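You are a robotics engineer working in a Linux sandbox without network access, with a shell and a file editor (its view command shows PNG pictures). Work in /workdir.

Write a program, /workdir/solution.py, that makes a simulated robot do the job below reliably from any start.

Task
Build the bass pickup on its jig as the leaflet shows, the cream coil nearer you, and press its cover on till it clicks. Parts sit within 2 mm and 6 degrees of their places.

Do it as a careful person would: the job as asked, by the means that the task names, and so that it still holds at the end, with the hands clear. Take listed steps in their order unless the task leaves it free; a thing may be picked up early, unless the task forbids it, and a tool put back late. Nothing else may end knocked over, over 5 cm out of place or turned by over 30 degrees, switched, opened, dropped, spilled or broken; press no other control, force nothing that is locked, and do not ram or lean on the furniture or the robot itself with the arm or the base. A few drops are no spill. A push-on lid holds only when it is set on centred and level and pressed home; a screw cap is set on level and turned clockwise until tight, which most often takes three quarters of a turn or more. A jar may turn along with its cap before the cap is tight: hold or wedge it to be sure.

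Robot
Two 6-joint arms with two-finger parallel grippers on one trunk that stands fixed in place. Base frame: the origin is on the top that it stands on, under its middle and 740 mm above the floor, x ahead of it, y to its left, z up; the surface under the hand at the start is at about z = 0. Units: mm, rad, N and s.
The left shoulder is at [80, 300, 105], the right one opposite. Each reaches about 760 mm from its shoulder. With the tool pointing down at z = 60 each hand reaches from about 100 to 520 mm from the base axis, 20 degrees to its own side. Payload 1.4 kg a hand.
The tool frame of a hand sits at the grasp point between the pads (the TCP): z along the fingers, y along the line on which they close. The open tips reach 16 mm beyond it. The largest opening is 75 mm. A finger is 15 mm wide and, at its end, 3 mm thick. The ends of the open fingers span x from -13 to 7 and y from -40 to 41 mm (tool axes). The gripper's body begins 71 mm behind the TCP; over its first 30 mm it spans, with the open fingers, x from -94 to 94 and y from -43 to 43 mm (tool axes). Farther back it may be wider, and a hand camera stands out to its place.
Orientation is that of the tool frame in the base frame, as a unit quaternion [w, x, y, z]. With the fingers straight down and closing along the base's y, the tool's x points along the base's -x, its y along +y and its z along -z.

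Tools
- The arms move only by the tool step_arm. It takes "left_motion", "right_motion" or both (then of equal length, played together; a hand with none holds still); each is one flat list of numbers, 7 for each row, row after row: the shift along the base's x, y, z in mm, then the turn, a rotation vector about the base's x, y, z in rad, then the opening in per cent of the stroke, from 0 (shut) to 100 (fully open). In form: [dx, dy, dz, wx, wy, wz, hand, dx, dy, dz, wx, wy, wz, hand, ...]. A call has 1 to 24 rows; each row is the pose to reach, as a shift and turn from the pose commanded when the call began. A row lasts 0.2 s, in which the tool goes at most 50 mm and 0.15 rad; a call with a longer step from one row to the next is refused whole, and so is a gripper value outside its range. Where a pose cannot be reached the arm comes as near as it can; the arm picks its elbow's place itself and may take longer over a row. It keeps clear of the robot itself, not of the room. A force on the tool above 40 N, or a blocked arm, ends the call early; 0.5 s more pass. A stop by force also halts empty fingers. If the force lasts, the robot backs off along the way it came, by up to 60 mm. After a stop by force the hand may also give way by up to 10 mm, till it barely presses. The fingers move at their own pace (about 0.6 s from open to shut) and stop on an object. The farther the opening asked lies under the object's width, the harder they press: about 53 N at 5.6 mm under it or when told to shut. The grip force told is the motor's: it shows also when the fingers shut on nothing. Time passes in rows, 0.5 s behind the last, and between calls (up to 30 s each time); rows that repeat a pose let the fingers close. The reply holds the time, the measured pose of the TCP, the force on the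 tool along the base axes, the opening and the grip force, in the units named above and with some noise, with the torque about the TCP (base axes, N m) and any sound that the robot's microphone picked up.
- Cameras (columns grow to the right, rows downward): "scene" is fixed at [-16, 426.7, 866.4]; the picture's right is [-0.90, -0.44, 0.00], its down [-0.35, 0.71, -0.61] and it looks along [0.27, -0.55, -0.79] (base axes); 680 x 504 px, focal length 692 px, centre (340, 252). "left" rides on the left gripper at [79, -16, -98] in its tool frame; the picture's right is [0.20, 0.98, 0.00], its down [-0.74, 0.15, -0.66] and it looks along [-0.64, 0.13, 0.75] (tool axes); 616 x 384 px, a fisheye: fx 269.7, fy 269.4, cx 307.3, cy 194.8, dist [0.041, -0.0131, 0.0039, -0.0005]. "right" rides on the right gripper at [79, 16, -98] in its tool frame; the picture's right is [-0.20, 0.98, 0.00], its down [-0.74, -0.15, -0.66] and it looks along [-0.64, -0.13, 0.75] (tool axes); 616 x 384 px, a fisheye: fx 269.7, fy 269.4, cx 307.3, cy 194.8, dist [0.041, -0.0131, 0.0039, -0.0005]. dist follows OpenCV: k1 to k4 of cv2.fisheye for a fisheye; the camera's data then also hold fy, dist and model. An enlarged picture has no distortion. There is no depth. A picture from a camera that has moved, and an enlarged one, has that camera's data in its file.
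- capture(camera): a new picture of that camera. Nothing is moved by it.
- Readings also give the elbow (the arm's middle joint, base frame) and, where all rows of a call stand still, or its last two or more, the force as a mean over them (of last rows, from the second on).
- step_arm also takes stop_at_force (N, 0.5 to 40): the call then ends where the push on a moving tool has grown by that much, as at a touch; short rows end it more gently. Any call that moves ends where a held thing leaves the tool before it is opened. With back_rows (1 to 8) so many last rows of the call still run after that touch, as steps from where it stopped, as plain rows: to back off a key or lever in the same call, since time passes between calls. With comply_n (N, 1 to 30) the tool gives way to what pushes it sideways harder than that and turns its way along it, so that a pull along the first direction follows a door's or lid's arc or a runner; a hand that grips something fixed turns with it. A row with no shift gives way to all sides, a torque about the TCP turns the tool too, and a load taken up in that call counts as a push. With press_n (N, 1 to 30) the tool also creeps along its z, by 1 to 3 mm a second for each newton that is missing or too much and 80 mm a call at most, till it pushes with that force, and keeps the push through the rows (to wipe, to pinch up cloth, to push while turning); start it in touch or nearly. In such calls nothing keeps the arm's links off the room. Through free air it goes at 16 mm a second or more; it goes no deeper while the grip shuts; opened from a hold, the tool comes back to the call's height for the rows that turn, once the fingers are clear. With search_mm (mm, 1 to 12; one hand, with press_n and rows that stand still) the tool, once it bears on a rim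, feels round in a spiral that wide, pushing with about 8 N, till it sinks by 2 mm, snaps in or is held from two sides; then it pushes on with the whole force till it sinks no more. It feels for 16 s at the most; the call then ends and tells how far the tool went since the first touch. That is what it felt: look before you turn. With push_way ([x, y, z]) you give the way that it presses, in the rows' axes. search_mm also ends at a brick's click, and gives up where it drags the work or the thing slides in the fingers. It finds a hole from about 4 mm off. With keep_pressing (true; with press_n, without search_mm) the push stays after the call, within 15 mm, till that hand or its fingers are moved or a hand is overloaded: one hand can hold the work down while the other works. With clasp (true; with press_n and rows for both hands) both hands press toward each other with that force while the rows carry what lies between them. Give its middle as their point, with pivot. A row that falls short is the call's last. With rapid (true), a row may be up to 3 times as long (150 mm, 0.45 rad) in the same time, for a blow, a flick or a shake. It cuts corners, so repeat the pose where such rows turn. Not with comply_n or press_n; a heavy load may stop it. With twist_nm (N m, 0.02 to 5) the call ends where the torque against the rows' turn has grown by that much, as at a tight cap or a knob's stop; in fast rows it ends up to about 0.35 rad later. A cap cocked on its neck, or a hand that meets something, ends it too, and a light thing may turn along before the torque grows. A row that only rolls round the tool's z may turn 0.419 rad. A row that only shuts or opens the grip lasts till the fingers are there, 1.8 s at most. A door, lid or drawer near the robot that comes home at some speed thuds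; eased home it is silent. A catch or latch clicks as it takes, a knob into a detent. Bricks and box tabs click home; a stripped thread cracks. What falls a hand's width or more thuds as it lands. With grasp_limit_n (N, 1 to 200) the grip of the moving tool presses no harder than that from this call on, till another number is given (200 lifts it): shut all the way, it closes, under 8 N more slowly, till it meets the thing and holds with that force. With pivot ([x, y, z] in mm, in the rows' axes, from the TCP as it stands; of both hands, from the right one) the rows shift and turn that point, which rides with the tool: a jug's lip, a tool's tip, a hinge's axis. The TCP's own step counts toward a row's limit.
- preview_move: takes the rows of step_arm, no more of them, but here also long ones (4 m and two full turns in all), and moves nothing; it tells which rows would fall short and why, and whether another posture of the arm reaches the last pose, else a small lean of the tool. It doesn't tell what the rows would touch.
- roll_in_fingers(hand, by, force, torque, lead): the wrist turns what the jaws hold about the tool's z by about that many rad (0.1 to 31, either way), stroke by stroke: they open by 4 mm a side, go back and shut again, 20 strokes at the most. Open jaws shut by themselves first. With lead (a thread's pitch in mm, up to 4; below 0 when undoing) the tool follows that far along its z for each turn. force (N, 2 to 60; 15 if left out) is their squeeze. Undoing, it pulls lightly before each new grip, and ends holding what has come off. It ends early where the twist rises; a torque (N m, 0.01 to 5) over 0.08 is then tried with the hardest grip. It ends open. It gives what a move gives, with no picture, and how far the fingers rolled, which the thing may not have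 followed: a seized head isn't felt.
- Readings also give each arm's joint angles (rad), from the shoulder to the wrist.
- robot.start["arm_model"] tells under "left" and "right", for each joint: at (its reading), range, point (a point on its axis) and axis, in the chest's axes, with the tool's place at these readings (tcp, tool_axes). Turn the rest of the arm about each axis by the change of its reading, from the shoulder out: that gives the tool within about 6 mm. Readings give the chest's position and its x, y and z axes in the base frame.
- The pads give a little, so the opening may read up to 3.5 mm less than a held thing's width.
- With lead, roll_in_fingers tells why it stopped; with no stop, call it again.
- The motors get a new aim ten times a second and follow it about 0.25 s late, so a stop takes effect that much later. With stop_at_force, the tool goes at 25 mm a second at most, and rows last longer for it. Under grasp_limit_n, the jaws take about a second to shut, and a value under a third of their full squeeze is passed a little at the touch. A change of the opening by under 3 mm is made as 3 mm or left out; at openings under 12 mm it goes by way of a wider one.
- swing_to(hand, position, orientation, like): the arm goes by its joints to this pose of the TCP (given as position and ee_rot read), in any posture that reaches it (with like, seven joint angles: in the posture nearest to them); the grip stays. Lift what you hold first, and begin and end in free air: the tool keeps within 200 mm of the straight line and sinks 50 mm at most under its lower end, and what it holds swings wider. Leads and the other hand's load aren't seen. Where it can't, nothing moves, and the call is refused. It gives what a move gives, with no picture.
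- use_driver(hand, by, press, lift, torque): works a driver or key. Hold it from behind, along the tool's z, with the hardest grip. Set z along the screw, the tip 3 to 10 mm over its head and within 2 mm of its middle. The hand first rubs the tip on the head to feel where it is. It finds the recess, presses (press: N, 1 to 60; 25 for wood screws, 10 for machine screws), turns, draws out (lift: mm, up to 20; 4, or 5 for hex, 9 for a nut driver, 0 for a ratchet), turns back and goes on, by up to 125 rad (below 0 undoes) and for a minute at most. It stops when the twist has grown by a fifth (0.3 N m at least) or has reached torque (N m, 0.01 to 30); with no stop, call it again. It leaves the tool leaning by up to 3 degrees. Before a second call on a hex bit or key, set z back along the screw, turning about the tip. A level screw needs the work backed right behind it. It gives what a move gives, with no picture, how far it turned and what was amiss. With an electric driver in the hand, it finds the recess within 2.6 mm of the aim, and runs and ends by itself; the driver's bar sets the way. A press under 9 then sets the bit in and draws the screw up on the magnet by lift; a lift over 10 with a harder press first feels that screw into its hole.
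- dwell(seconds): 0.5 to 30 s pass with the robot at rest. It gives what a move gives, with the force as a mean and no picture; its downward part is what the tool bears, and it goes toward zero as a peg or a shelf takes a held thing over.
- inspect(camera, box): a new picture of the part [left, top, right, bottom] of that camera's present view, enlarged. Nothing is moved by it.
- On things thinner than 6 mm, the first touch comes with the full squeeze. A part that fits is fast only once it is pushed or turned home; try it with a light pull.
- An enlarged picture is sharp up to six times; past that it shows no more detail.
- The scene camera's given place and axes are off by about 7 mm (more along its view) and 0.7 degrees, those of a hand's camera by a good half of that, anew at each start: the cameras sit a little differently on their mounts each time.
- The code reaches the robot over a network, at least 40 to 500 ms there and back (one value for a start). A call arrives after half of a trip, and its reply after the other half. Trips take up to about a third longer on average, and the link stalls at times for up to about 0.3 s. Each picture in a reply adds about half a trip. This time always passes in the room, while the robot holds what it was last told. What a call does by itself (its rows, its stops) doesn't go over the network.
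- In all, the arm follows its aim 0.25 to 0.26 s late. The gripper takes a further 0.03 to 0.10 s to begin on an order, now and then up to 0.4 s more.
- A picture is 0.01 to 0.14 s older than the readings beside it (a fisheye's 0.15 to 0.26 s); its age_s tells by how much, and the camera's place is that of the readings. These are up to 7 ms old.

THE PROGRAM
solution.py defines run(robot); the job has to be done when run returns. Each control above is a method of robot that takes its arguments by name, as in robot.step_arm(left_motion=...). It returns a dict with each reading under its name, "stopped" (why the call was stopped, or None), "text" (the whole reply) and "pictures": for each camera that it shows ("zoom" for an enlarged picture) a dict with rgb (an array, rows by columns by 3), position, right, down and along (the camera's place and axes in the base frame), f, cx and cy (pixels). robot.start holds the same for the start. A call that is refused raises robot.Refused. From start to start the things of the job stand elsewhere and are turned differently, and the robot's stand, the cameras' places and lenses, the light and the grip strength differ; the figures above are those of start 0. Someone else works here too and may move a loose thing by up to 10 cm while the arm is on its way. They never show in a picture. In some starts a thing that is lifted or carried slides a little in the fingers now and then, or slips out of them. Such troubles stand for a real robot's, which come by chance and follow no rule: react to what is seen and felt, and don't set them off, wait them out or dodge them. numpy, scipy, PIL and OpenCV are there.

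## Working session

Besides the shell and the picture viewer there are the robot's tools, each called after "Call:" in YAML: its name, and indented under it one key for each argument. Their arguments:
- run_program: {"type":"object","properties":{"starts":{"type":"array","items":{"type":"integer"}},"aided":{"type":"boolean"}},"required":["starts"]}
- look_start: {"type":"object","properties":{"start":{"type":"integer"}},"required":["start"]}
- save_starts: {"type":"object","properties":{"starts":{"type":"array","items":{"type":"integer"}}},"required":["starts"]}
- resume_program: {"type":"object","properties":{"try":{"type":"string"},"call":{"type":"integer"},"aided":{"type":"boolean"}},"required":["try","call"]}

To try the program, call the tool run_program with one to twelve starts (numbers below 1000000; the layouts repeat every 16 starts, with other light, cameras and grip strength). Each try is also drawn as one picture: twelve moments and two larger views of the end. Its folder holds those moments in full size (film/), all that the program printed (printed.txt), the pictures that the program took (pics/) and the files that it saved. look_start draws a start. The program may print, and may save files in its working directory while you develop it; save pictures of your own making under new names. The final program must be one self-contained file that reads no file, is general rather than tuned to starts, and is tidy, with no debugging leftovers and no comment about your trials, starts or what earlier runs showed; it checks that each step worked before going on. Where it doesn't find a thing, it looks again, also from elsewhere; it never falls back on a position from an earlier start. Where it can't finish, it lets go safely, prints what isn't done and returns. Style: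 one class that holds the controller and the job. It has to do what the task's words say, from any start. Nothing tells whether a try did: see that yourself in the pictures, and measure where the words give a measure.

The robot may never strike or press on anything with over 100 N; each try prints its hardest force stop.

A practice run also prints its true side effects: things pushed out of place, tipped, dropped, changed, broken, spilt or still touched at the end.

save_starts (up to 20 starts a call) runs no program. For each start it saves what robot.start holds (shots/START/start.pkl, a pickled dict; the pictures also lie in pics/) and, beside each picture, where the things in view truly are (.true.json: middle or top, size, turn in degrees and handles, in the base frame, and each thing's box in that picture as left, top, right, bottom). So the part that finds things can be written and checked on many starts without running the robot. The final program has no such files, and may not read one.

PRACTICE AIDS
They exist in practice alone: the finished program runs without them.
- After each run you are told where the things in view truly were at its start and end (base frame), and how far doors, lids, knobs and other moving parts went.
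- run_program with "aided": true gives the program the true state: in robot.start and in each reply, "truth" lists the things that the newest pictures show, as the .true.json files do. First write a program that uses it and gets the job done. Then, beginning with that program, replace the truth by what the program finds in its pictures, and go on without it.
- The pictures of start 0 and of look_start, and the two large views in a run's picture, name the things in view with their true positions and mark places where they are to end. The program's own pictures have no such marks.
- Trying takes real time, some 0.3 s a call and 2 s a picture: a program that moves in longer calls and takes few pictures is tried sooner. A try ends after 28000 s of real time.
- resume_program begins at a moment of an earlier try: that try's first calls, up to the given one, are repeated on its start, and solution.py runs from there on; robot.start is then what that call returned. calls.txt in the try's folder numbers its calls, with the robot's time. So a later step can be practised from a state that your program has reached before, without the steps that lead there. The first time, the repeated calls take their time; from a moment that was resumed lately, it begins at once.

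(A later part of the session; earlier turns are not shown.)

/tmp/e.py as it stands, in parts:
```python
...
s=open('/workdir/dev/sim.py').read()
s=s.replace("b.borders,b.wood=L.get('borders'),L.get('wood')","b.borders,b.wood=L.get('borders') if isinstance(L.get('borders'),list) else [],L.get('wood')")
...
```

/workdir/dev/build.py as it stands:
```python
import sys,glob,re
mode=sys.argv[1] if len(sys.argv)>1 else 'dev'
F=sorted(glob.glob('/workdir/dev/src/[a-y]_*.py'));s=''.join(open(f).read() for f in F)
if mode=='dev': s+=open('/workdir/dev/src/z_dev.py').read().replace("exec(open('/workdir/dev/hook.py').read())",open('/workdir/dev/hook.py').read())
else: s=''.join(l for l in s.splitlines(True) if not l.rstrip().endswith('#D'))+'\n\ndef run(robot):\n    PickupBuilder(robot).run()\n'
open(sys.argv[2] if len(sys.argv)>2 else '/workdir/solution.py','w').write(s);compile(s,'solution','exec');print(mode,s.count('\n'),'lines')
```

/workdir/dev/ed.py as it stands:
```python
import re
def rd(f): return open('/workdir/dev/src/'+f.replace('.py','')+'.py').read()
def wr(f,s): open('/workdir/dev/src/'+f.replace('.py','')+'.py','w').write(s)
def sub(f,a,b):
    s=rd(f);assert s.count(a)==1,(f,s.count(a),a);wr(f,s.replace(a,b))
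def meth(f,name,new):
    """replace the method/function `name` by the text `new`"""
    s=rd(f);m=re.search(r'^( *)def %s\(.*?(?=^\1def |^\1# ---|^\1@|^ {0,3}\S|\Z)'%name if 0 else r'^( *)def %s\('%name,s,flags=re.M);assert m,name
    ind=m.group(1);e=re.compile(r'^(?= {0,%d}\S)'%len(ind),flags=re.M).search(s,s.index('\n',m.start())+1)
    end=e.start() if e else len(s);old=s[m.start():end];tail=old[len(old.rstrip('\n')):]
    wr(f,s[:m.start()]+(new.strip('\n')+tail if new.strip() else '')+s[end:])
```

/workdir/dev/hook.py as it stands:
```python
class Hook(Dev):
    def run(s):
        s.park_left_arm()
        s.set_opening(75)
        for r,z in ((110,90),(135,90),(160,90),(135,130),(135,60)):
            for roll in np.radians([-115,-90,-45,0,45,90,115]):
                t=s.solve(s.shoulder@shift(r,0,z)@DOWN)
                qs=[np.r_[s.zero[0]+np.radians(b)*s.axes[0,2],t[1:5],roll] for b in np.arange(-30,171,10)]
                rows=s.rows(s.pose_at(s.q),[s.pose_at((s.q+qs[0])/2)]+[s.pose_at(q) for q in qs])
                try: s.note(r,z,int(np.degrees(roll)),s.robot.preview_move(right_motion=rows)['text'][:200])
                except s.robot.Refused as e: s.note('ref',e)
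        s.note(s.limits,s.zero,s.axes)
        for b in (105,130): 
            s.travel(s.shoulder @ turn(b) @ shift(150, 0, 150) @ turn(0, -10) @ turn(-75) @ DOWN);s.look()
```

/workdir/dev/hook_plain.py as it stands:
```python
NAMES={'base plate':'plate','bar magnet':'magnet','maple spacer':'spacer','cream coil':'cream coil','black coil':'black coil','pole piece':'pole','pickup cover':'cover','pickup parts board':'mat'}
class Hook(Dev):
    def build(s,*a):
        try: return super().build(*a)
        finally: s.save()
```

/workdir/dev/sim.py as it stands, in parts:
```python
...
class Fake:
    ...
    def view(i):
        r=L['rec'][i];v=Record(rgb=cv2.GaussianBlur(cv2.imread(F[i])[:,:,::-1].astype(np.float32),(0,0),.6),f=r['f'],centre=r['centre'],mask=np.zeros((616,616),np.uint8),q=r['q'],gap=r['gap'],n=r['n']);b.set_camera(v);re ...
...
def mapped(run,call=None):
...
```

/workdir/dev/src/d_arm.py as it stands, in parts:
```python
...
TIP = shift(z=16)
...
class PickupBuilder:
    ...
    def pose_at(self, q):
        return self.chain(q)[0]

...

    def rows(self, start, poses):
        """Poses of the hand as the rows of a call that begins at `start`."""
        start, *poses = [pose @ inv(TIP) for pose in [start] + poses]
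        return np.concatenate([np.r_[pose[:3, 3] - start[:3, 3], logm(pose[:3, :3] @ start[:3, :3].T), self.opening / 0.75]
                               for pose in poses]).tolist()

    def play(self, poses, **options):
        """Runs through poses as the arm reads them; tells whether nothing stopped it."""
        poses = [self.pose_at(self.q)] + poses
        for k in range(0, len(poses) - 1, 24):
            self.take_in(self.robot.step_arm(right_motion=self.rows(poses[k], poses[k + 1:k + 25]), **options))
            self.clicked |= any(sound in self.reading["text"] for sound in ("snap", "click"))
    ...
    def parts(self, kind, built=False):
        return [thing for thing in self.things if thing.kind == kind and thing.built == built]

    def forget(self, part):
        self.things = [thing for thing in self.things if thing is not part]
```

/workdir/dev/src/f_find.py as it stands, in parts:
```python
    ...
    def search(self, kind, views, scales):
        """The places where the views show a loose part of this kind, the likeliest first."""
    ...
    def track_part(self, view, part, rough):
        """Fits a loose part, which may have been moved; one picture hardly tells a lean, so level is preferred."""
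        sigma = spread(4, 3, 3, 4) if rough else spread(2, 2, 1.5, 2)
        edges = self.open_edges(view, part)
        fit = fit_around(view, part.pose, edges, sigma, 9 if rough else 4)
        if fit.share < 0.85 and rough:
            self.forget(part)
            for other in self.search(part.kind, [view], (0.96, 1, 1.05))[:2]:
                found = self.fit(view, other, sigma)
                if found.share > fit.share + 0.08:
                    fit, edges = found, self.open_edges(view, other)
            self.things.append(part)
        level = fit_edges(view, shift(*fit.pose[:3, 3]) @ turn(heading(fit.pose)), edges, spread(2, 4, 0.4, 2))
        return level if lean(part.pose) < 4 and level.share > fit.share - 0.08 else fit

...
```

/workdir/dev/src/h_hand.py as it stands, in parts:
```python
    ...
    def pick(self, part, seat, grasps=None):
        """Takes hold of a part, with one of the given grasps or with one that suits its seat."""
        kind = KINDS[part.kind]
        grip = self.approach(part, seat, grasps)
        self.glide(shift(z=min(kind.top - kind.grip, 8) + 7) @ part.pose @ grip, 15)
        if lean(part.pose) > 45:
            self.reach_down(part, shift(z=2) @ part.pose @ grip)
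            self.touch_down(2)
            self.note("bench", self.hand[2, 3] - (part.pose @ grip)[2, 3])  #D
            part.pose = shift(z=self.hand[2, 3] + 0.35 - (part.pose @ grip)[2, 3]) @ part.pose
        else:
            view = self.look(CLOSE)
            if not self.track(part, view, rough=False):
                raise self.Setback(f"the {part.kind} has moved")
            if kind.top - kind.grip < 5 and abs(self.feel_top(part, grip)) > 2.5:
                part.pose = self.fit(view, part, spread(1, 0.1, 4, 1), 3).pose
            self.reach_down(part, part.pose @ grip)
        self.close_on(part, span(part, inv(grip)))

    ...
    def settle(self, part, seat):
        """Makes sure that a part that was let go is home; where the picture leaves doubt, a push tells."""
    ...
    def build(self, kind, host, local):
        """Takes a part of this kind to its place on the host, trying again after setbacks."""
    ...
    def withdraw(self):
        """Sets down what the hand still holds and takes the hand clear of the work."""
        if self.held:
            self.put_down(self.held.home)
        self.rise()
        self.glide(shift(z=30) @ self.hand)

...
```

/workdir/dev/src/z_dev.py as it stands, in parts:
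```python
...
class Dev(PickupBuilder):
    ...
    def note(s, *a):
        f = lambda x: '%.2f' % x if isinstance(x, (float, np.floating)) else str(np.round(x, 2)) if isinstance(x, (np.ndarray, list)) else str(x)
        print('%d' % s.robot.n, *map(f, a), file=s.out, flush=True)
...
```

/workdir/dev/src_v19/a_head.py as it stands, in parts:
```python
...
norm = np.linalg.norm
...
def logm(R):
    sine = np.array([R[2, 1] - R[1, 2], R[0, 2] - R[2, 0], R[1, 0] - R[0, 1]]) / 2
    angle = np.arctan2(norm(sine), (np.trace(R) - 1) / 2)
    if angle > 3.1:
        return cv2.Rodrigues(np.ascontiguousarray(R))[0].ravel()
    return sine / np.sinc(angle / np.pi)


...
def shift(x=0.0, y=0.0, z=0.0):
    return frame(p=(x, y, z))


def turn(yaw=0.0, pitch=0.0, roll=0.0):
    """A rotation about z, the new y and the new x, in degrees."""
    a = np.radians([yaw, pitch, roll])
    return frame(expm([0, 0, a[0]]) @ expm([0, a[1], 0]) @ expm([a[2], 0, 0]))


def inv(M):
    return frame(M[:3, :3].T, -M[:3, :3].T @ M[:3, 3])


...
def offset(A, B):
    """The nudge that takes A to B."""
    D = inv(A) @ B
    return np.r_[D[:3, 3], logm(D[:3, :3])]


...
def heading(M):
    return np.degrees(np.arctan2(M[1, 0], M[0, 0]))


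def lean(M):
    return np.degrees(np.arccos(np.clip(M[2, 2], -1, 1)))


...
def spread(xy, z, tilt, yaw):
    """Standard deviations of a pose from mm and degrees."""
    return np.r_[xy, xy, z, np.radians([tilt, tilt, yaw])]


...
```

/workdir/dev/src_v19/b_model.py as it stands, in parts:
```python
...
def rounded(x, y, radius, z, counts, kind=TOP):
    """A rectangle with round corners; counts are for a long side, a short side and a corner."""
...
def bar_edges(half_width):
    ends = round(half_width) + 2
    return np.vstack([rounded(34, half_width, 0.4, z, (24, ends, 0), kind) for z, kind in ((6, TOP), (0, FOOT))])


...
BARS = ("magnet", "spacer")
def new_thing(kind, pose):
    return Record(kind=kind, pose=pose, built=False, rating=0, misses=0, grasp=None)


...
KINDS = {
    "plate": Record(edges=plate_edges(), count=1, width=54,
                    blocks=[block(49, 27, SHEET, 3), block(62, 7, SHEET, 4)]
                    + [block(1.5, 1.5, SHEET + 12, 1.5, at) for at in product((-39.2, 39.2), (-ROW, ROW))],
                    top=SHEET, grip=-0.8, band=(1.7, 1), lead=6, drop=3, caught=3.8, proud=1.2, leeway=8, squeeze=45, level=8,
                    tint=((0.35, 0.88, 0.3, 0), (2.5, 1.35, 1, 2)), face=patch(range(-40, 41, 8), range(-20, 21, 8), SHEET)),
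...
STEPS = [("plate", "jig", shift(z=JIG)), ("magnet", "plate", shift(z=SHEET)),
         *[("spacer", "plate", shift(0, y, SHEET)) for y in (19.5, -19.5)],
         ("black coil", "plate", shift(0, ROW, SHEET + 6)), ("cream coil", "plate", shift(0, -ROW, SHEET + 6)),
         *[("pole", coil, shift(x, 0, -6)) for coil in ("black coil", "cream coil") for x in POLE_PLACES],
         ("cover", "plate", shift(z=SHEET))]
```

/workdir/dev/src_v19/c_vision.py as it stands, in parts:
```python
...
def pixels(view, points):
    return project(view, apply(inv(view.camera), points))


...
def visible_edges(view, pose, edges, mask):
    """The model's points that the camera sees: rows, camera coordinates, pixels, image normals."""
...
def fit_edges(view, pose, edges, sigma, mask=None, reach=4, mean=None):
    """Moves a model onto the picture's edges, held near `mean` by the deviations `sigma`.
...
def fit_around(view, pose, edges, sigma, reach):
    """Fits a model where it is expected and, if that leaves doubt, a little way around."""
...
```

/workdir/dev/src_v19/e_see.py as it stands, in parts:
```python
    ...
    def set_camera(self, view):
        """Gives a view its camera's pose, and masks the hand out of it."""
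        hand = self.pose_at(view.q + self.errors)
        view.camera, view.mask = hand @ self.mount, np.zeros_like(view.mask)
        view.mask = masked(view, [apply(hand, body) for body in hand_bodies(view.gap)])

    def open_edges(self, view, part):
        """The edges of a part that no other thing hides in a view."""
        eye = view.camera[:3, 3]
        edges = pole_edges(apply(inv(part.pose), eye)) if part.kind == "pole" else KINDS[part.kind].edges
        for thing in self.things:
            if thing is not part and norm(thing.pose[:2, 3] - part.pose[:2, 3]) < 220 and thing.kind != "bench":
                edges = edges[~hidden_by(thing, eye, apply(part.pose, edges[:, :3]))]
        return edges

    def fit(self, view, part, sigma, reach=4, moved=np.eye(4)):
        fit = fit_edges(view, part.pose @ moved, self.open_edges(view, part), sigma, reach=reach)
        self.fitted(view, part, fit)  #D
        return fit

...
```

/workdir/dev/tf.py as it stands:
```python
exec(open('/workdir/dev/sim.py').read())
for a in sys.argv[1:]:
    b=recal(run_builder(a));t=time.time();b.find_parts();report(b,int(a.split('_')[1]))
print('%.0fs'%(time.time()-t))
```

Call:
run_program:
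  starts: [143]
  aided: true

```text
start 143: the program ran to its end; ended at 15 s after 41 calls; force stops 0; side effects: none; picture: runs/028_start143/film.png
truly, at the start (base frame, mm): base plate middle [185.0, 16.0, 7.0], turned -179.0 degrees; bar magnet middle [274.0, -14.0, 18.0], turned -90.0 degrees; maple spacer middle [363.0, -132.0, 18.0], turned -90.0 degrees; maple spacer middle [329.0, -132.0, 18.0], turned -90.0 degrees; cream coil middle [416.0, -259.0, 7.0], turned -88.0 degrees; black coil middle [8.0, -88.0, 7.0], turned 27.0 degrees; pole piece middle [351.0, -354.0, 12.0], turned -162.0 degrees; pole piece middle [-19.0, -149.0, 12.0], turned 74.0 degrees; pole piece middle [338.0, -78.0, 20.0], turned -174.0 degrees; pole piece middle [110.0, -238.0, 12.0], turned -140.0 degrees; pole piece middle [424.0, -78.0, 12.0], turned 7.0 degrees; pole piece middle [16.0, -149.0, 12.0], turned -46.0 degrees; pole piece middle [257.0, -248.0, 20.0], turned 102.0 degrees; pole piece middle [309.0, -167.0, 20.0], turned 174.0 degrees; pickup cover middle [202.0, -297.0, 11.0], turned -94.0 degrees; leaflet middle [541.0, 423.0, 133.0], turned -90.0 degrees
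truly, at the end (base frame, mm): base plate middle [185.0, 16.0, 7.0], turned -179.0 degrees; bar magnet middle [274.0, -14.0, 18.0], turned -90.0 degrees; maple spacer middle [363.0, -132.0, 18.0], turned -90.0 degrees; maple spacer middle [329.0, -132.0, 18.0], turned -90.0 degrees; cream coil middle [416.0, -259.0, 7.0], turned -88.0 degrees; black coil middle [8.0, -88.0, 7.0], turned 27.0 degrees; pole piece middle [351.0, -354.0, 12.0], turned -162.0 degrees; pole piece middle [-19.0, -149.0, 12.0], turned 74.0 degrees; pole piece middle [338.0, -78.0, 20.0], turned -174.0 degrees; pole piece middle [110.0, -238.0, 12.0], turned -140.0 degrees; pole piece middle [424.0, -78.0, 12.0], turned 7.0 degrees; pole piece middle [16.0, -149.0, 12.0], turned -46.0 degrees; pole piece middle [257.0, -248.0, 20.0], turned 102.0 degrees; pole piece middle [309.0, -167.0, 20.0], turned 174.0 degrees; pickup cover middle [202.0, -297.0, 11.0], turned -94.0 degrees; long tone bar middle [351.0, 555.0, 7.0], turned 0.0 degrees
```

```bash
cd /workdir; grep -n "^SURVEY" -A3 dev/src/*.py; cut -c1-210 runs/028_start143/notes.txt; python3 dev/show.py 028_143 -s500 -raw 39 41
```

```text
dev/src/d_arm.py:18:SURVEY = ((290, -20, -75, 10, 170), (410, 0, 0, 10, 135), (425, 22, -45, 12, 125), (440, 42, -75, 10, 135),
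dev/src/d_arm.py-19-          (370, 40, -75, 10, 170), (370, 62, -75, 0, 120), (400, 60, 75, 10, 150), (210, 30, 0, 0, 150),
dev/src/d_arm.py-20-          (170, 50, 45, 0, 135), (170, 85, -75, 10, 150), (210, -10, 0, 0, 150))
dev/src/d_arm.py-21-
3 110 90 -115 right hand would fall short: row 12, 13, 14, 15, 16, 17, 18, 19, 20, 21, 22 (row 12: joint 6 at its end (1 is at the shoulder); short by 10.0 mm and 1.71 rad; another posture of the arm reaches th
4 110 90 -90 right hand would fall short: row 14, 15, 16, 17, 18, 19, 20, 21, 22 (row 14: joint 6 at its end (1 is at the shoulder); short by 11.0 mm and 2.077 rad; another posture of the arm reaches the last p
5 110 90 -45 right hand would fall short: row 19, 20, 21, 22 (row 19: the arm would meet the robot's body; short by 11.0 mm and 2.967 rad; another posture of the arm reaches the last pose)
6 110 90 0 every row is in reach
7 110 90 45 every row is in reach
8 110 90 90 every row is in reach
9 110 90 115 every row is in reach
10 135 90 -115 right hand would fall short: row 12, 13, 14, 15, 16, 17, 18, 19, 20, 21, 22 (row 12: joint 6 at its end (1 is at the shoulder); short by 11.0 mm and 1.78 rad; another posture of the arm reaches t
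11 135 90 -90 right hand would fall short: row 14, 15, 16, 17, 18, 19, 20, 21, 22 (row 14: joint 6 at its end (1 is at the shoulder); short by 12.0 mm and 2.147 rad; another posture of the arm reaches the last 
12 135 90 -45 right hand would fall short: row 19, 20, 21, 22 (row 19: joint 6 at its end (1 is at the shoulder); short by 14.0 mm and 2.88 rad; another posture of the arm reaches the last pose)
13 135 90 0 every row is in reach
14 135 90 45 every row is in reach
15 135 90 90 every row is in reach
16 135 90 115 every row is in reach
17 160 90 -115 right hand would fall short: row 12, 13, 14, 15, 16, 17, 18, 19, 20, 21, 22 (row 12: joint 6 at its end (1 is at the shoulder); short by 14.0 mm and 1.815 rad; another posture of the arm reaches 
18 160 90 -90 right hand would fall short: row 14, 15, 16, 17, 18, 19, 20, 21, 22 (row 14: joint 6 at its end (1 is at the shoulder); short by 15.0 mm and 2.199 rad; another posture of the arm reaches the last 
19 160 90 -45 right hand would fall short: row 19 (row 19: the arm would meet the robot's body; short by 25.0 mm and 5.044 rad; another posture of the arm reaches the last pose)
20 160 90 0 every row is in reach
21 160 90 45 every row is in reach
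22 160 90 90 every row is in reach
23 160 90 115 right hand would fall short: row 14, 15, 16, 17, 18, 19, 20, 21 (row 14: the arm would meet the robot's body; short by 37.0 mm and 0.157 rad; another posture of the arm reaches the last pose)
24 135 130 -115 right hand would fall short: row 12, 13, 14, 15, 16, 17, 18, 19, 20, 21, 22 (row 12: joint 6 at its end (1 is at the shoulder); short by 11.0 mm and 1.78 rad; another posture of the arm reaches 
25 135 130 -90 right hand would fall short: row 14, 15, 16, 17, 18, 19, 20, 21, 22 (row 14: joint 4, 6 at its end (1 is at the shoulder); short by 12.0 mm and 2.147 rad; another posture of the arm reaches the l
26 135 130 -45 right hand would fall short: row 19, 20, 21, 22 (row 19: joint 4 at its end (1 is at the shoulder); short by 14.0 mm and 3.142 rad; another posture of the arm reaches the last pose)
27 135 130 0 every row is in reach
28 135 130 45 every row is in reach
29 135 130 90 every row is in reach
30 135 130 115 every row is in reach
31 135 60 -115 right hand would fall short: row 12, 13, 14, 15, 16, 17, 18, 19, 20, 21, 22 (row 12: joint 6 at its end (1 is at the shoulder); short by 11.0 mm and 1.78 rad; another posture of the arm reaches t
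32 135 60 -90 right hand would fall short: row 14, 15, 16, 17, 18, 19, 20, 21, 22 (row 14: joint 6 at its end (1 is at the shoulder); short by 12.0 mm and 2.147 rad; another posture of the arm reaches the last 
33 135 60 -45 right hand would fall short: row 19, 20, 21, 22 (row 19: the arm would meet the robot's body; short by 13.0 mm and 3.002 rad; another posture of the arm reaches the last pose)
34 135 60 0 every row is in reach
35 135 60 45 every row is in reach
36 135 60 90 every row is in reach
37 135 60 115 every row is in reach
37 [[-2.58  3.02]
 [-1.54  2.06]
 [ 0.03  3.05]
 [-1.54  1.54]
 [ 0.03  3.11]
 [-2.06  2.06]] [0.   0.43 1.27 1.43 1.57 0.01] [[ 0.  0.  1.]
 [-0.  1.  0.]
 [-0.  1.  0.]
 [-0.  1.  0.]
 [-1. -0. -0.]
 [ 0.  0. -1.]]
41 END t 14.20
```

```bash
cd /workdir; python3 - <<'E'
exec(open('/workdir/dev/ed.py').read())
meth('d_arm','rows','''
    def rows(self, start, poses):
        """Poses of the hand as the rows of a call that begins at `start`; their turn may go on past a half turn."""
        start, *poses = [pose @ inv(TIP) for pose in [start] + poses]
        rows, spin = [], np.zeros(3)
        for pose in poses:
            least = logm(pose[:3, :3] @ start[:3, :3].T)
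            spin = min((least, least * (1 - 2 * np.pi / max(norm(least), 1))), key=lambda other: norm(other - spin))
            rows += [*pose[:3, 3] - start[:3, 3], *spin, self.opening / 0.75]
        return np.array(rows).tolist()
''')
sub('d_arm','(170, 85, -75, 10, 150), (210, -10','(170, 85, -75, 10, 150), (150, 130, -75, 10, 150), (210, -10')
E
cp dev/hook_plain.py dev/hook.py
```

```text
(no output)
```

View /workdir/v/s.png

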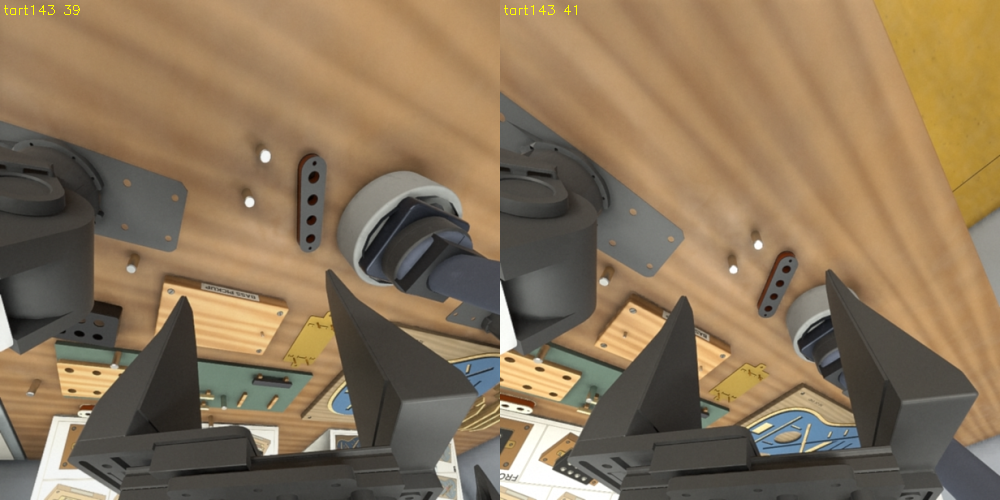

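```bash
cd /workdir; sed -i 's/(150, 130, -75, 10, 150)/(150, 120, -75, 10, 150)/' dev/src/d_arm.py; cat > dev/tt.py <<'E'
exec(open('/workdir/dev/sim.py').read())
def tr(run,calls):
    for c in calls:
        b=mapped(run,c);b.note=lambda *a:None;i=[k for k,r in enumerate(b.L['rec']) if r['n']==c][0];r=b.L['rec'][i];v=b.view(i);b.set_camera(v)
        hand=b.pose_at(r['q']+b.errors);kind=r['fits'][0][0] if r['fits'] else 'pole'
        part=min(b.parts(kind),key=lambda p:norm(p.pose[:2,3]-hand[:2,3]));p0=part.pose;t=time.time()
        f=(b.track_pole if kind=='pole' else b.track_part)(v,part,r['f']<400)
        print(run,c,kind,'lean %.1f z %.1f ->'%(lean(p0),p0[2,3]),'share %.2f n %d lean %.1f z %.1f'%(f.share,f.count,lean(f.pose),f.pose[2,3]),offset(p0,f.pose)*[1,1,1,57,57,57],'%.1fs'%(time.time()-t),flush=True)
if __name__=='__main__':
    tr('027_140',[374,376,417,442,470,526,554,574]);tr('027_135',[209,211,213,169,171,75,77,354,356]);tr('027_143',[114,116,118,153,155,157,208,212,362])
E
python3 dev/tt.py
```

```text
027_140 374 pole lean 0.0 z 8.0 -> share 0.95 n 72 lean 0.0 z 8.0 [-0.17  1.53 -0.02 -0.01 -0.   -0.  ] 0.4s
027_140 376 pole lean 90.0 z 12.7 -> share 0.83 n 72 lean 0.0 z 8.0 [-4.71  8.25 11.54  4.97 89.44  4.98] 0.4s
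027_140 417 pole lean 90.0 z 4.8 -> share 0.89 n 72 lean 90.0 z 4.9 [ 0.15 -0.44 -5.77  1.11  0.01  0.  ] 0.2s
027_140 442 pole lean 90.0 z 4.8 -> share 0.88 n 72 lean 90.0 z 4.9 [ 0.1   0.4  -3.9   1.56  0.    0.  ] 0.2s
027_140 470 pole lean 0.0 z 0.0 -> share 0.50 n 72 lean 0.0 z -0.0 [-0.9  -0.36 -0.    0.   -0.    0.  ] 0.2s
027_140 526 pole lean 0.0 z 0.0 -> share 0.51 n 72 lean 0.0 z -0.0 [ 2.01  1.95 -0.   -0.    0.   -0.  ] 0.2s
027_140 554 pole lean 90.0 z 4.7 -> share 0.88 n 72 lean 90.0 z 4.8 [ 0.01 -0.05  0.18  2.23 -0.   -0.  ] 0.4s
027_140 574 pole lean 90.0 z 4.8 -> share 0.86 n 72 lean 90.0 z 4.8 [0.01 1.34 2.36 2.02 0.   0.  ] 0.4s
027_135 209 spacer lean 1.3 z 15.5 -> share 0.97 n 60 lean 0.0 z 25.8 [-4.89  2.32 10.24  1.14 -0.59  0.39] 0.5s
027_135 211 spacer lean 2.3 z 22.4 -> share 0.92 n 60 lean 0.0 z 25.9 [ 0.36  0.84  3.53  0.87 -2.16  0.32] 0.0s
027_135 213 spacer lean 4.9 z 23.2 -> share 0.81 n 60 lean 5.7 z 23.3 [ 0.2  -0.06  0.07 -0.16  0.77 -0.39] 0.0s
027_135 169 spacer lean 1.1 z 15.8 -> share 1.00 n 60 lean 0.1 z 16.6 [ 0.96 -0.01  0.82 -1.07  0.3   0.03] 0.0s
027_135 171 spacer lean 0.6 z 17.0 -> share 1.00 n 60 lean 0.1 z 15.1 [ 0.45 -0.61 -1.92 -0.49 -0.45  0.09] 0.0s
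027_135 75 magnet lean 0.9 z 14.0 -> share 0.94 n 72 lean 0.1 z 15.5 [ 1.69  1.88  1.56  0.25 -0.93  1.03] 0.0s
027_135 77 magnet lean 1.0 z 14.7 -> share 0.89 n 72 lean 1.3 z 15.0 [-0.59 -1.05  0.31 -0.17 -0.35 -0.88] 0.0s
027_135 354 cream coil lean 3.7 z 1.6 -> share 0.77 n 186 lean 0.4 z 3.6 [-1.03 -0.31  2.05 -3.56  1.43  0.36] 0.5s
027_135 356 cream coil lean 1.6 z 4.1 -> share 0.98 n 188 lean 0.3 z 2.7 [-0.35 -0.19 -1.38 -0.96 -1.04  0.28] 0.0s
027_143 114 magnet lean 1.0 z 17.2 -> share 1.00 n 72 lean 0.0 z 5.2 [  5.87 -13.53 -11.9   -0.76   0.65  -0.27] 0.4s
027_143 116 magnet lean 0.6 z 5.7 -> share 1.00 n 72 lean 0.0 z 4.6 [ 0.42 -0.71 -1.11  0.42 -0.4  -0.15] 0.0s
027_143 118 magnet lean 0.2 z 4.7 -> share 0.92 n 72 lean 0.0 z 4.7 [-0.25 -0.13 -0.    0.16 -0.   -0.14] 0.0s
027_143 153 magnet lean 0.4 z 12.4 -> share 0.99 n 72 lean 0.1 z 4.1 [-4.73  3.43 -8.36 -0.27  0.24  0.25] 0.1s
027_143 155 magnet lean 1.0 z 4.2 -> share 0.99 n 69 lean 0.1 z 4.0 [ 0.95  1.08 -0.27 -0.98  0.02  0.1 ] 0.0s
027_143 157 magnet lean 1.6 z 2.9 -> share 0.94 n 72 lean 0.0 z 4.3 [-1.15 -0.81  1.45 -1.19  1.06 -0.18] 0.0s
027_143 208 magnet lean 0.6 z 14.0 -> share 1.00 n 64 lean 0.0 z 25.3 [ 5.6  -1.42 11.33  0.6  -0.1  -0.55] 0.0s
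027_143 212 magnet lean 1.4 z 23.8 -> share 0.91 n 72 lean 0.0 z 25.1 [-0.62 -0.21  1.3   0.96  0.96 -0.41] 0.0s
027_143 362 black coil lean 0.3 z 2.6 -> share 1.00 n 177 lean 0.3 z 6.3 [-50.37 -11.01   3.37   0.07  -0.06   0.96] 0.6s
```

```bash
cd /workdir; cat > /tmp/t.py <<'E'
__name__='x'
exec(open('/workdir/dev/tt.py').read())
ims=[]
for run,c,kind,zs in (('027_135',209,'spacer',(15,25)),('027_135',213,'spacer',(15,25)),('027_143',118,'magnet',(0,5))):
    b=mapped(run,c);b.note=lambda *a:None;i=[k for k,r in enumerate(b.L['rec']) if r['n']==c][0];r=b.L['rec'][i];v=b.view(i);b.set_camera(v)
    P=r['fits'][-1][3];eye=v.camera[:3,3];part=new_thing(kind,P);E=KINDS[kind].edges;row=[]
    for z in zs:
        p=P[:3,3]+(eye-P[:3,3])*(z-P[2,3])/(eye[2]-P[2,3]);Q=shift(*p)@turn(heading(P))
        f=fit_edges(v,Q,E,spread(3,.1,.2,2),reach=4);print(run,c,z,f.share,f.count,f.pose[:3,3],norm(eye-p))
        u=visible_edges(v,f.pose,E,v.mask)[2];c0=pixels(v,P[:3,3]).astype(int);S=3 if r['f']>400 else 4.5;h=int(330/S)
        im=np.clip(v.rgb[c0[1]-h:c0[1]+h,c0[0]-h//2:c0[0]+h//2],0,255).astype(np.uint8);im=cv2.resize(im,None,fx=S,fy=S,interpolation=cv2.INTER_CUBIC)
        for q in u: cv2.circle(im,tuple(np.rint((q-[c0[0]-h//2,c0[1]-h]+.5)*S-.5).astype(int).tolist()),1,(255,0,0),-1)
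        ims.append(cv2.resize(im,(260,660))[:,:,::-1] if 0 else cv2.resize(im,(330,660))[:,:,::-1])
cv2.imwrite('/workdir/v/s.png',np.hstack(ims))
E
python3 /tmp/t.py
```

```text
027_135 209 15 0.5964912280701754 60 [ 422.04 -118.05   15.  ] 181.38370130140294
027_135 209 25 0.868421052631579 60 [ 420.79 -124.76   25.  ] 169.5962025398414
027_135 213 15 0.6842105263157895 60 [ 422.14 -132.41   15.01] 155.53973034539047
027_135 213 25 0.8421052631578947 60 [ 420.64 -136.91   25.  ] 144.1408585171126
027_143 118 0 1.0 72 [242.03 -45.61   0.01] 162.6970886024258
027_143 118 5 0.9053030303030303 72 [241.54 -49.45   4.98] 156.8853679987741
```

View /workdir/v/s.png

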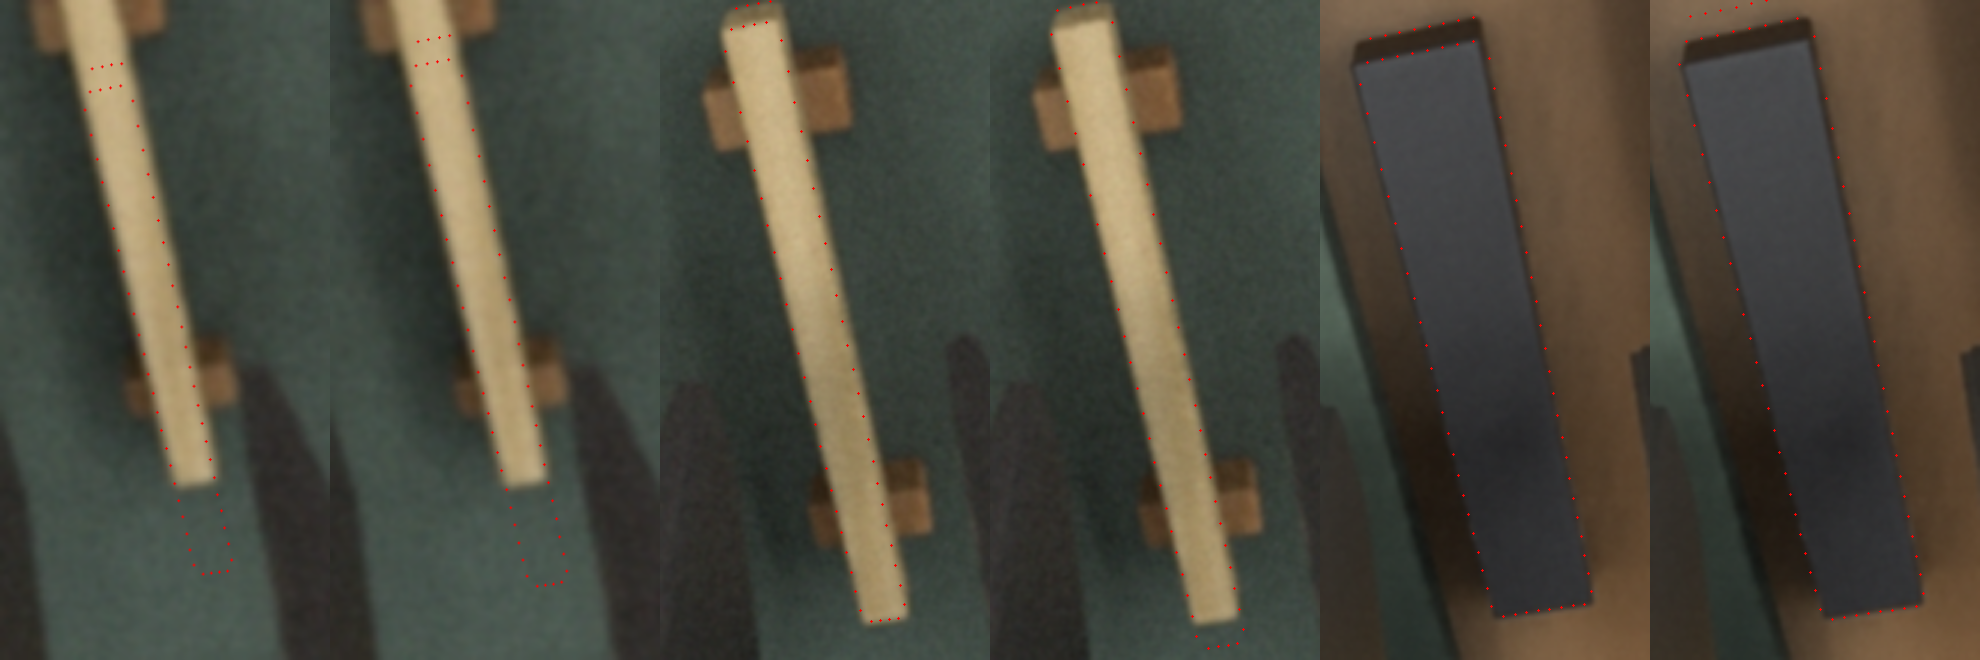

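```bash
cd /workdir; python3 - <<'E'
exec(open('/workdir/dev/ed.py').read())
sub('b_model','''    ends = round(half_width) + 2
    return np.vstack([rounded(34, half_width, 0.4, z, (24, ends, 0), kind)''','''    return np.vstack([rounded(34, half_width, 0.6, z, (20, 10, 0), kind)''')
sub('f_find','''        level = fit_edges(view, shift(*fit.pose[:3, 3]) @ turn(heading(fit.pose)), edges, spread(2, 4, 0.4, 2))
''','''        eye = view.camera[:3, 3]
        poses = [shift(*eye + scale * (fit.pose[:3, 3] - eye)) @ turn(heading(fit.pose)) for scale in (1, 1.03, 1.06, 0.97)]
        level = max((fit_edges(view, pose, edges, spread(2, 4, 0.4, 2)) for pose in poses), key=lambda fit: fit.share)
''')
E
cat > dev/tb.py <<'E'
__name__='x'
exec(open('/workdir/dev/tt.py').read())
for run in sys.argv[1:]:
    try: b=mapped(run)
    except Exception as e: print(run,e);continue
    b.note=lambda *a:None;o=[]
    for i,r in enumerate(b.L['rec']):
        if not r['fits'] or r['fits'][0][0] not in BARS or r['held'] or r['gap']<11 or not any(k=='plate' and bu for k,_,bu in r['things']): continue
        kind=r['fits'][0][0];b.things=[new_thing(k,p) for k,p,_ in r['things']]
        for t,(k,p,bu) in zip(b.things,r['things']): t.built=bu
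        v=b.view(i);hand=b.pose_at(r['q']+b.errors);part=min(b.parts(kind),key=lambda p:norm(p.pose[:2,3]-hand[:2,3]));p0=part.pose
        f=b.track_part(v,part,r['f']<400);o.append('%d%s%s z%.0f>%.1f l%.0f s%.2f'%(r['n'],kind[0],'R'*int(r['f']<400),p0[2,3],f.pose[2,3],lean(f.pose),f.share))
    print(run,' | '.join(o),flush=True)
E
python3 dev/tb.py 027_135 027_143 027_140 025_103 025_105 025_116 025_127 019_100 019_101 019_107 019_111 018_97 018_99
```

```text
027_135 75mR z14>16.0 l0 s0.95 | 77m z15>16.6 l0 s0.90 | 126mR z19>23.9 l0 s0.98 | 128m z23>24.0 l0 s0.86 | 169sR z16>16.4 l0 s1.00 | 171s z17>15.0 l0 s1.00 | 209sR z16>19.7 l0 s0.91 | 211sR z22>19.7 l0 s0.94 | 213s z23>23.2 l6 s0.84
027_143 72mR z14>15.9 l0 s0.90 | 74m z15>15.1 l1 s1.00 | 114mR z17>5.1 l0 s0.98 | 116mR z6>0.8 l0 s1.00 | 118m z5>0.6 l0 s1.00 | 153mR z12>0.6 l0 s1.00 | 155mR z4>0.8 l0 s1.00 | 157m z3>0.8 l0 s1.00 | 167mR z-0>1.2 l0 s1.00 | 169m z0>0.5 l0 s1.00 | 208mR z14>25.3 l0 s1.00 | 210mR z24>24.6 l0 s1.00 | 212m z24>25.8 l0 s0.92 | 272sR z14>13.3 l0 s1.00 | 274s z14>16.4 l0 s0.95 | 310sR z14>13.8 l0 s1.00 | 312s z14>13.4 l0 s0.87
027_140 112mR z14>17.0 l0 s0.90 | 114m z16>17.0 l0 s0.98 | 150sR z14>15.0 l0 s1.00 | 152s z15>14.5 l0 s0.95 | 188sR z14>15.0 l0 s1.00 | 190s z15>19.8 l0 s0.97
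025_103 73mR z15>19.0 l0 s0.91 | 75m z16>15.9 l0 s0.97 | 115sR z15>15.8 l0 s1.00 | 117s z16>15.1 l0 s1.00 | 171sR z16>15.5 l0 s1.00 | 173s z16>15.2 l0 s0.90
025_105 96mR z15>16.3 l0 s0.96 | 98m z15>16.8 l0 s0.89 | 135sR z15>16.2 l0 s0.93 | 137s z17>16.2 l0 s1.00 | 175sR z15>16.7 l0 s0.95 | 177s z16>16.6 l0 s1.00
025_116 276mR z16>17.0 l0 s0.92 | 278m z16>22.3 l0 s0.90 | 319sR z14>14.8 l0 s1.00 | 321s z15>14.6 l0 s0.94 | 359sR z24>26.2 l0 s0.97 | 361s z24>15.2 l0 s1.00
025_127 66mR z14>16.3 l0 s0.90 | 68m z15>16.3 l0 s0.97 | 106mR z22>24.1 l0 s0.97 | 108m z27>24.6 l0 s0.96 | 154mR z20>26.0 l0 s0.93 | 156mR z20>21.4 l9 s0.98 | 158m z22>20.4 l9 s0.82 | 196sR z14>13.4 l0 s1.00 | 198s z14>13.1 l0 s1.00 | 234sR z14>13.8 l0 s1.00 | 236s z14>13.5 l0 s1.00
019_100 
019_101 65mR z14>16.7 l0 s0.94 | 67m z16>17.2 l0 s0.95 | 110sR z16>15.4 l0 s1.00 | 112s z16>14.6 l0 s1.00 | 149sR z17>15.5 l0 s1.00 | 151s z16>15.2 l0 s1.00Traceback (most recent call last):
  File "/workdir/dev/tb.py", line 12, in <module>
    f=b.track_part(v,part,r['f']<400);o.append('%d%s%s z%.0f>%.1f l%.0f s%.2f'%(r['n'],kind[0],'R'*int(r['f']<400),p0[2,3],f.pose[2,3],lean(f.pose),f.share))
  File "/tmp/sol_dev.py", line 1173, in track_part
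    for other in self.search(part.kind, [view], (0.96, 1, 1.05))[:2]:
                 ~~~~~~~~~~~^^^^^^^^^^^^^^^^^^^^^^^^^^^^^^^^^^^^
  File "/tmp/sol_dev.py", line 1021, in search
    peaks = [(score, pose) for score, pose in match_outline(view, model.edges, model.level, 20, scales, likely)
                                              ~~~~~~~~~~~~~^^^^^^^^^^^^^^^^^^^^^^^^^^^^^^^^^^^^^^^^^^^^^^^^^^^^
  File "/tmp/sol_dev.py", line 510, in match_outline
    best *= likely(plan)
            ~~~~~~^^^^^^
  File "/tmp/sol_dev.py", line 1017, in likely
    tinted = np.float32(self.has_tint(kind, cv2.GaussianBlur(rgb, (0, 0), 0.8)))
                        ~~~~~~~~~~~~~^^^^^^^^^^^^^^^^^^^^^^^^^^^^^^^^^^^^^^^^^^
  File "/tmp/sol_dev.py", line 1005, in has_tint
    red, green, blue = np.moveaxis(rgb / self.wood + 1e-3, -1, 0)
                                   ~~~~^~~~~~~~~~~
TypeError: unsupported operand type(s) for /: 'float' and 'NoneType'
```

```bash
cd /workdir; python3 - <<'E'
exec(open('/workdir/dev/ed.py').read())
meth('f_find','track_part','''
    def track_part(self, view, part, rough, felt=False):
        """Fits a loose part, which may have been moved; one picture hardly tells a lean, so level is preferred."""
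        sigma = spread(4, 3, 3, 4) if rough else spread(1.5, 0.1, 3, 1.5) if felt else spread(2, 2, 1.5, 2)
        edges = self.open_edges(view, part)
        fit = fit_around(view, part.pose, edges, sigma, 9 if rough else 4)
        if fit.share < 0.85 and rough:
            self.forget(part)
            for other in self.search(part.kind, [view], (0.96, 1, 1.05))[:2]:
                found = self.fit(view, other, sigma)
                if found.share > fit.share + 0.08:
                    fit, edges = found, self.open_edges(view, other)
            self.things.append(part)
        level = shift(*fit.pose[:3, 3]) @ turn(heading(fit.pose))
        level = fit_edges(view, level, edges, sigma * [1, 1, 1, 0.15, 0.15, 1])
        return level if lean(part.pose) < 4 and level.share > fit.share - 0.08 else fit
''')
sub('h_hand','part.pose = self.fit(view, part, spread(1, 0.1, 4, 1), 3).pose','part.pose = self.track_part(view, part, rough=False, felt=True).pose')
E
python3 dev/tb.py 027_135 027_143 027_140 025_103 025_105 025_116 025_127; python3 dev/tf.py 027_135 027_143 027_140 025_127; cat dev/th.py | head -30
```

```text
027_135 75mR z14>15.6 l0 s0.95 | 77m z15>16.5 l0 s0.90 | 126mR z19>23.7 l0 s0.98 | 128m z23>24.1 l0 s0.88 | 169sR z16>16.4 l0 s1.00 | 171s z17>15.1 l0 s1.00 | 209sR z16>21.9 l2 s0.97 | 211sR z22>19.8 l0 s0.94 | 213s z23>23.2 l6 s0.84
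027_143 72mR z14>15.6 l0 s0.89 | 74m z15>15.1 l1 s1.00 | 114mR z17>5.2 l0 s0.98 | 116mR z6>4.6 l0 s1.00 | 118m z5>4.7 l0 s0.93 | 153mR z12>4.1 l0 s0.99 | 155mR z4>4.0 l0 s0.99 | 157m z3>4.3 l0 s0.94 | 167mR z-0>1.1 l0 s1.00 | 169m z0>0.6 l0 s1.00 | 208mR z14>25.3 l0 s1.00 | 210mR z24>24.6 l0 s1.00 | 212m z24>25.1 l0 s0.89 | 272sR z14>13.3 l0 s1.00 | 274s z14>12.8 l0 s0.92 | 310sR z14>13.8 l0 s1.00 | 312s z14>13.5 l0 s0.87
027_140 112mR z14>17.0 l0 s0.90 | 114m z16>17.2 l0 s0.98 | 150sR z14>15.0 l0 s1.00 | 152s z15>14.6 l0 s0.95 | 188sR z14>15.0 l0 s1.00 | 190s z15>14.9 l0 s0.86
025_103 73mR z15>15.7 l0 s0.89 | 75m z16>16.0 l0 s0.97 | 115sR z15>15.8 l0 s1.00 | 117s z16>15.3 l0 s1.00 | 171sR z16>15.5 l0 s1.00 | 173s z16>15.4 l0 s0.90
025_105 96mR z15>16.3 l0 s0.96 | 98m z15>16.9 l0 s0.89 | 135sR z15>16.2 l0 s0.93 | 137s z17>16.3 l0 s1.00 | 175sR z15>16.3 l0 s0.93 | 177s z16>16.7 l0 s1.00
025_116 276mR z16>16.7 l0 s0.89 | 278m z16>15.2 l0 s0.84 | 319sR z14>14.8 l0 s1.00 | 321s z15>14.8 l0 s0.92 | 359sR z24>25.4 l0 s0.98 | 361s z24>19.4 l0 s0.98
025_127 66mR z14>16.0 l0 s0.87 | 68m z15>16.2 l0 s0.95 | 106mR z22>24.1 l0 s0.97 | 108m z27>24.7 l0 s0.94 | 154mR z20>15.8 l0 s0.97 | 156mR z20>21.4 l9 s0.98 | 158m z22>20.4 l9 s0.82 | 196sR z14>13.3 l0 s1.00 | 198s z14>13.3 l0 s1.00 | 234sR z14>13.8 l0 s1.00 | 236s z14>15.8 l0 s0.91
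135 7 pla 0.46 cov 0.57 bla 0.61 cre 0.26 mag 0.55 spa 0.65 pole [0.43 0.38 0.16] false pole 219,117,12:0.20 false pole 508,-170,12:0.16
143 15 pla 0.74 cov 0.69 bla 0.64 cre 0.76 mag 0.65 spa 0.68 pole [0.43 0.42 0.34] false pole 440,198,12:0.26 false pole 116,163,4:0.19 false pole -38,-141,4:0.18
140 12 pla 0.63 cov 0.68 bla 0.71 cre 0.70 mag 0.70 spa 0.75 pole [0.48 0.38 0.17] false pole 185,166,12:0.22 false pole 118,157,4:0.20
127 15 pla 0.73 cov 0.71 bla 0.66 cre 0.76 mag 0.65 spa 0.71 pole [0.47 0.46 0.37] false pole 439,198,12:0.23 false pole -29,-248,4:0.19 false pole 116,183,4:0.18
26s
exec(open('/workdir/dev/sim.py').read())
for run in sys.argv[1:]:
    b=run_builder(run);b.errors,b.mount=b.L['errors'],b.L['mount'];prev=None
    for i,r in enumerate(b.L['rec']):
        if not r['held']: prev=None;continue
        v=b.view(i);b.q=r['q'];b.hand=b.pose_at(b.q+b.errors);b.gap=r['gap']
        b.things=[new_thing(k,p) for k,p,bl in r['things']]
        part=min([t for t in b.things if t.kind==r['held']],key=lambda t:norm(apply(t.pose,(0,0,KINDS[t.kind].grip))-b.hand[:3,3]))
        first=prev is None
        if first: g0=prev=inv(b.hand)@part.pose;print('\n'+run,r['n'],r['held'],end=': ')
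        part.pose=b.hand@prev;part.grasp=prev;b.held=part;N=[]
        b.note=lambda *a:N.append(a)
        try: b.sight_held(v)
        except Exception as e: print('EXC',end=' ')
        o=offset(g0,part.grasp);ch=offset(prev,part.grasp);prev=part.grasp;s=N[-1][3]
        big=first or norm(ch[[0,2]])>.6 or abs(ch[4])>.015
        print(('[%d x%.1f z%.1f p%.1f %s]'%(r['n'],o[0],o[2],o[4]*57,'/'.join('%d'%(100*x) for x in s if x))) if big else '%d'%(100*N[-1][1]),end=' ')
```

```bash
cd /workdir; python3 dev/th.py 027_135 027_143 025_116 025_127 | grep -v "pole\|coil\|cover\|plate"; cat > dev/hook.py <<'E'
RESUME=('027_135',282)
class Hook(Dev):
    def run(s):
        part=s.held;s.held=None;s.opening=12.5
        kind,host,local=STEPS[3];host=s.parts(host,True)[0]
        try: s.settle(part,host.pose@local);s.note('HOME?')
        except s.Setback as e:
            s.note('SETBACK',e);s.build(kind,host,local)
        s.withdraw()
E
python3 dev/build.py dev
```

```text
027_135 87 magnet: [87 x-0.2 z-0.0 p-0.1 77/71/97] 97 
027_135 139 magnet: [139 x0.6 z0.1 p0.0 83/79] [148 x1.5 z0.1 p0.0 84/93] [150 x0.6 z0.1 p0.1 78/82/97] [152 x-1.8 z0.2 p0.0 82/88] 93 
027_135 181 spacer: [181 x-2.0 z0.0 p-0.0 47/100] 84 85 [195 x0.3 z0.1 p-0.1 77/92] 
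027_135 224 spacer: [224 x-2.5 z-0.0 p-0.0 49/68/75] 71 [237 x-0.8 z-0.1 p-0.1 67/75/77] 71 [253 x-2.0 z-0.1 p-0.2 57/73/75] 76 85 [270 x-3.2 z-0.1 p-0.2 50/80/87] 85 85 
027_143 87 magnet: [87 x0.3 z0.1 p-0.1 97] 
027_143 180 magnet: [180 x-0.0 z-0.0 p0.0 97] 
027_143 223 magnet: [223 x-0.4 z-0.0 p-0.1 85/85] 97 96 97 91 82 84 
027_143 284 spacer: [284 x-0.2 z0.0 p-0.0 89/72] 92 100 96 
027_143 322 spacer: [322 x0.5 z0.1 p0.0 96] 96 96 
025_116 290 magnet: [290 x0.1 z0.0 p0.0 76/80/92] [301 x1.1 z3.0 p0.7 71/74/95] 98 100 
025_116 332 spacer: [332 x-1.0 z0.0 p-0.1 82/100] 100 100 100 
025_116 373 spacer: [373 x1.3 z3.8 p-0.7 75/51/100] 100 100 98 
025_127 78 magnet: [78 x0.4 z0.0 p-0.0 96] 
025_127 120 magnet: [120 x-1.9 z0.0 p0.0 77/90] 
025_127 167 magnet: [167 x-0.9 z0.7 p-1.0 70/67/90] 100 100 100 
025_127 207 spacer: [207 x-0.5 z0.0 p-0.1 100] 98 100 100 
025_127 246 spacer: [246 x-1.1 z0.0 p0.1 83/100] 94 92 96 
dev 1793 lines
```

Call:
resume_program:
  try: "runs/027_start135"
  call: 282
  aided: true

```text
start 135: the program ran to its end; ended at 678 s after 49 calls; force stops 0; side effects: none; picture: runs/029_start135/film.png
truly, at the start (base frame, mm): base plate middle [440.0, -13.0, 22.0], turned -89.0 degrees; bar magnet middle [375.0, -15.0, 18.0], turned -89.0 degrees; maple spacer middle [466.0, -131.0, 18.0], turned -89.0 degrees; maple spacer middle [432.0, -132.0, 18.0], turned -89.0 degrees; cream coil middle [82.0, -88.0, 7.0], turned 18.0 degrees; black coil middle [160.0, 59.0, 7.0], turned -107.0 degrees; pole piece middle [322.0, -262.0, 12.0], turned -161.0 degrees; pole piece middle [161.0, -62.0, 12.0], turned 142.0 degrees; pole piece middle [369.0, -249.0, 20.0], turned 36.0 degrees; pole piece middle [189.0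, -99.0, 12.0], turned -105.0 degrees; pole piece middle [446.0, -337.0, 5.0], turned 0.0 degrees; pole piece middle [451.0, -363.0, 12.0], turned 25.0 degrees; pole piece middle [369.0, -130.0, 20.0], turned 179.0 degrees; pole piece middle [385.0, -159.0, 20.0], turned -34.0 degrees; pickup cover middle [212.0, -297.0, 11.0], turned -118.0 degrees; guitar polish bottle middle [399.0, -468.0, 45.0], turned -90.0 degrees
truly, at the end (base frame, mm): base plate middle [267.0, -132.0, 25.0], turned -90.0 degrees; bar magnet middle [267.0, -132.0, 23.0], turned -90.0 degrees; maple spacer middle [287.0, -133.0, 23.0], turned 90.0 degrees; maple spacer middle [248.0, -133.0, 23.0], turned -90.0 degrees; cream coil middle [82.0, -88.0, 7.0], turned 18.0 degrees; black coil middle [160.0, 59.0, 7.0], turned -107.0 degrees; pole piece middle [322.0, -262.0, 12.0], turned -161.0 degrees; pole piece middle [161.0, -62.0, 12.0], turned 142.0 degrees; pole piece middle [369.0, -249.0, 20.0], turned 37.0 degrees; pole piece middle [189.0, -99.0, 12.0], turned -105.0 degrees; pole piece middle [446.0, -337.0, 5.0], turned 0.0 degrees; pole piece middle [451.0, -363.0, 12.0], turned 25.0 degrees; pole piece middle [369.0, -130.0, 20.0], turned 179.0 degrees; pole piece middle [384.0, -159.0, 20.0], turned -34.0 degrees; pickup cover middle [212.0, -297.0, 11.0], turned -118.0 degrees; pickup parts board middle [420.0, -132.0, 8.0], turned -89.0 degrees
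```

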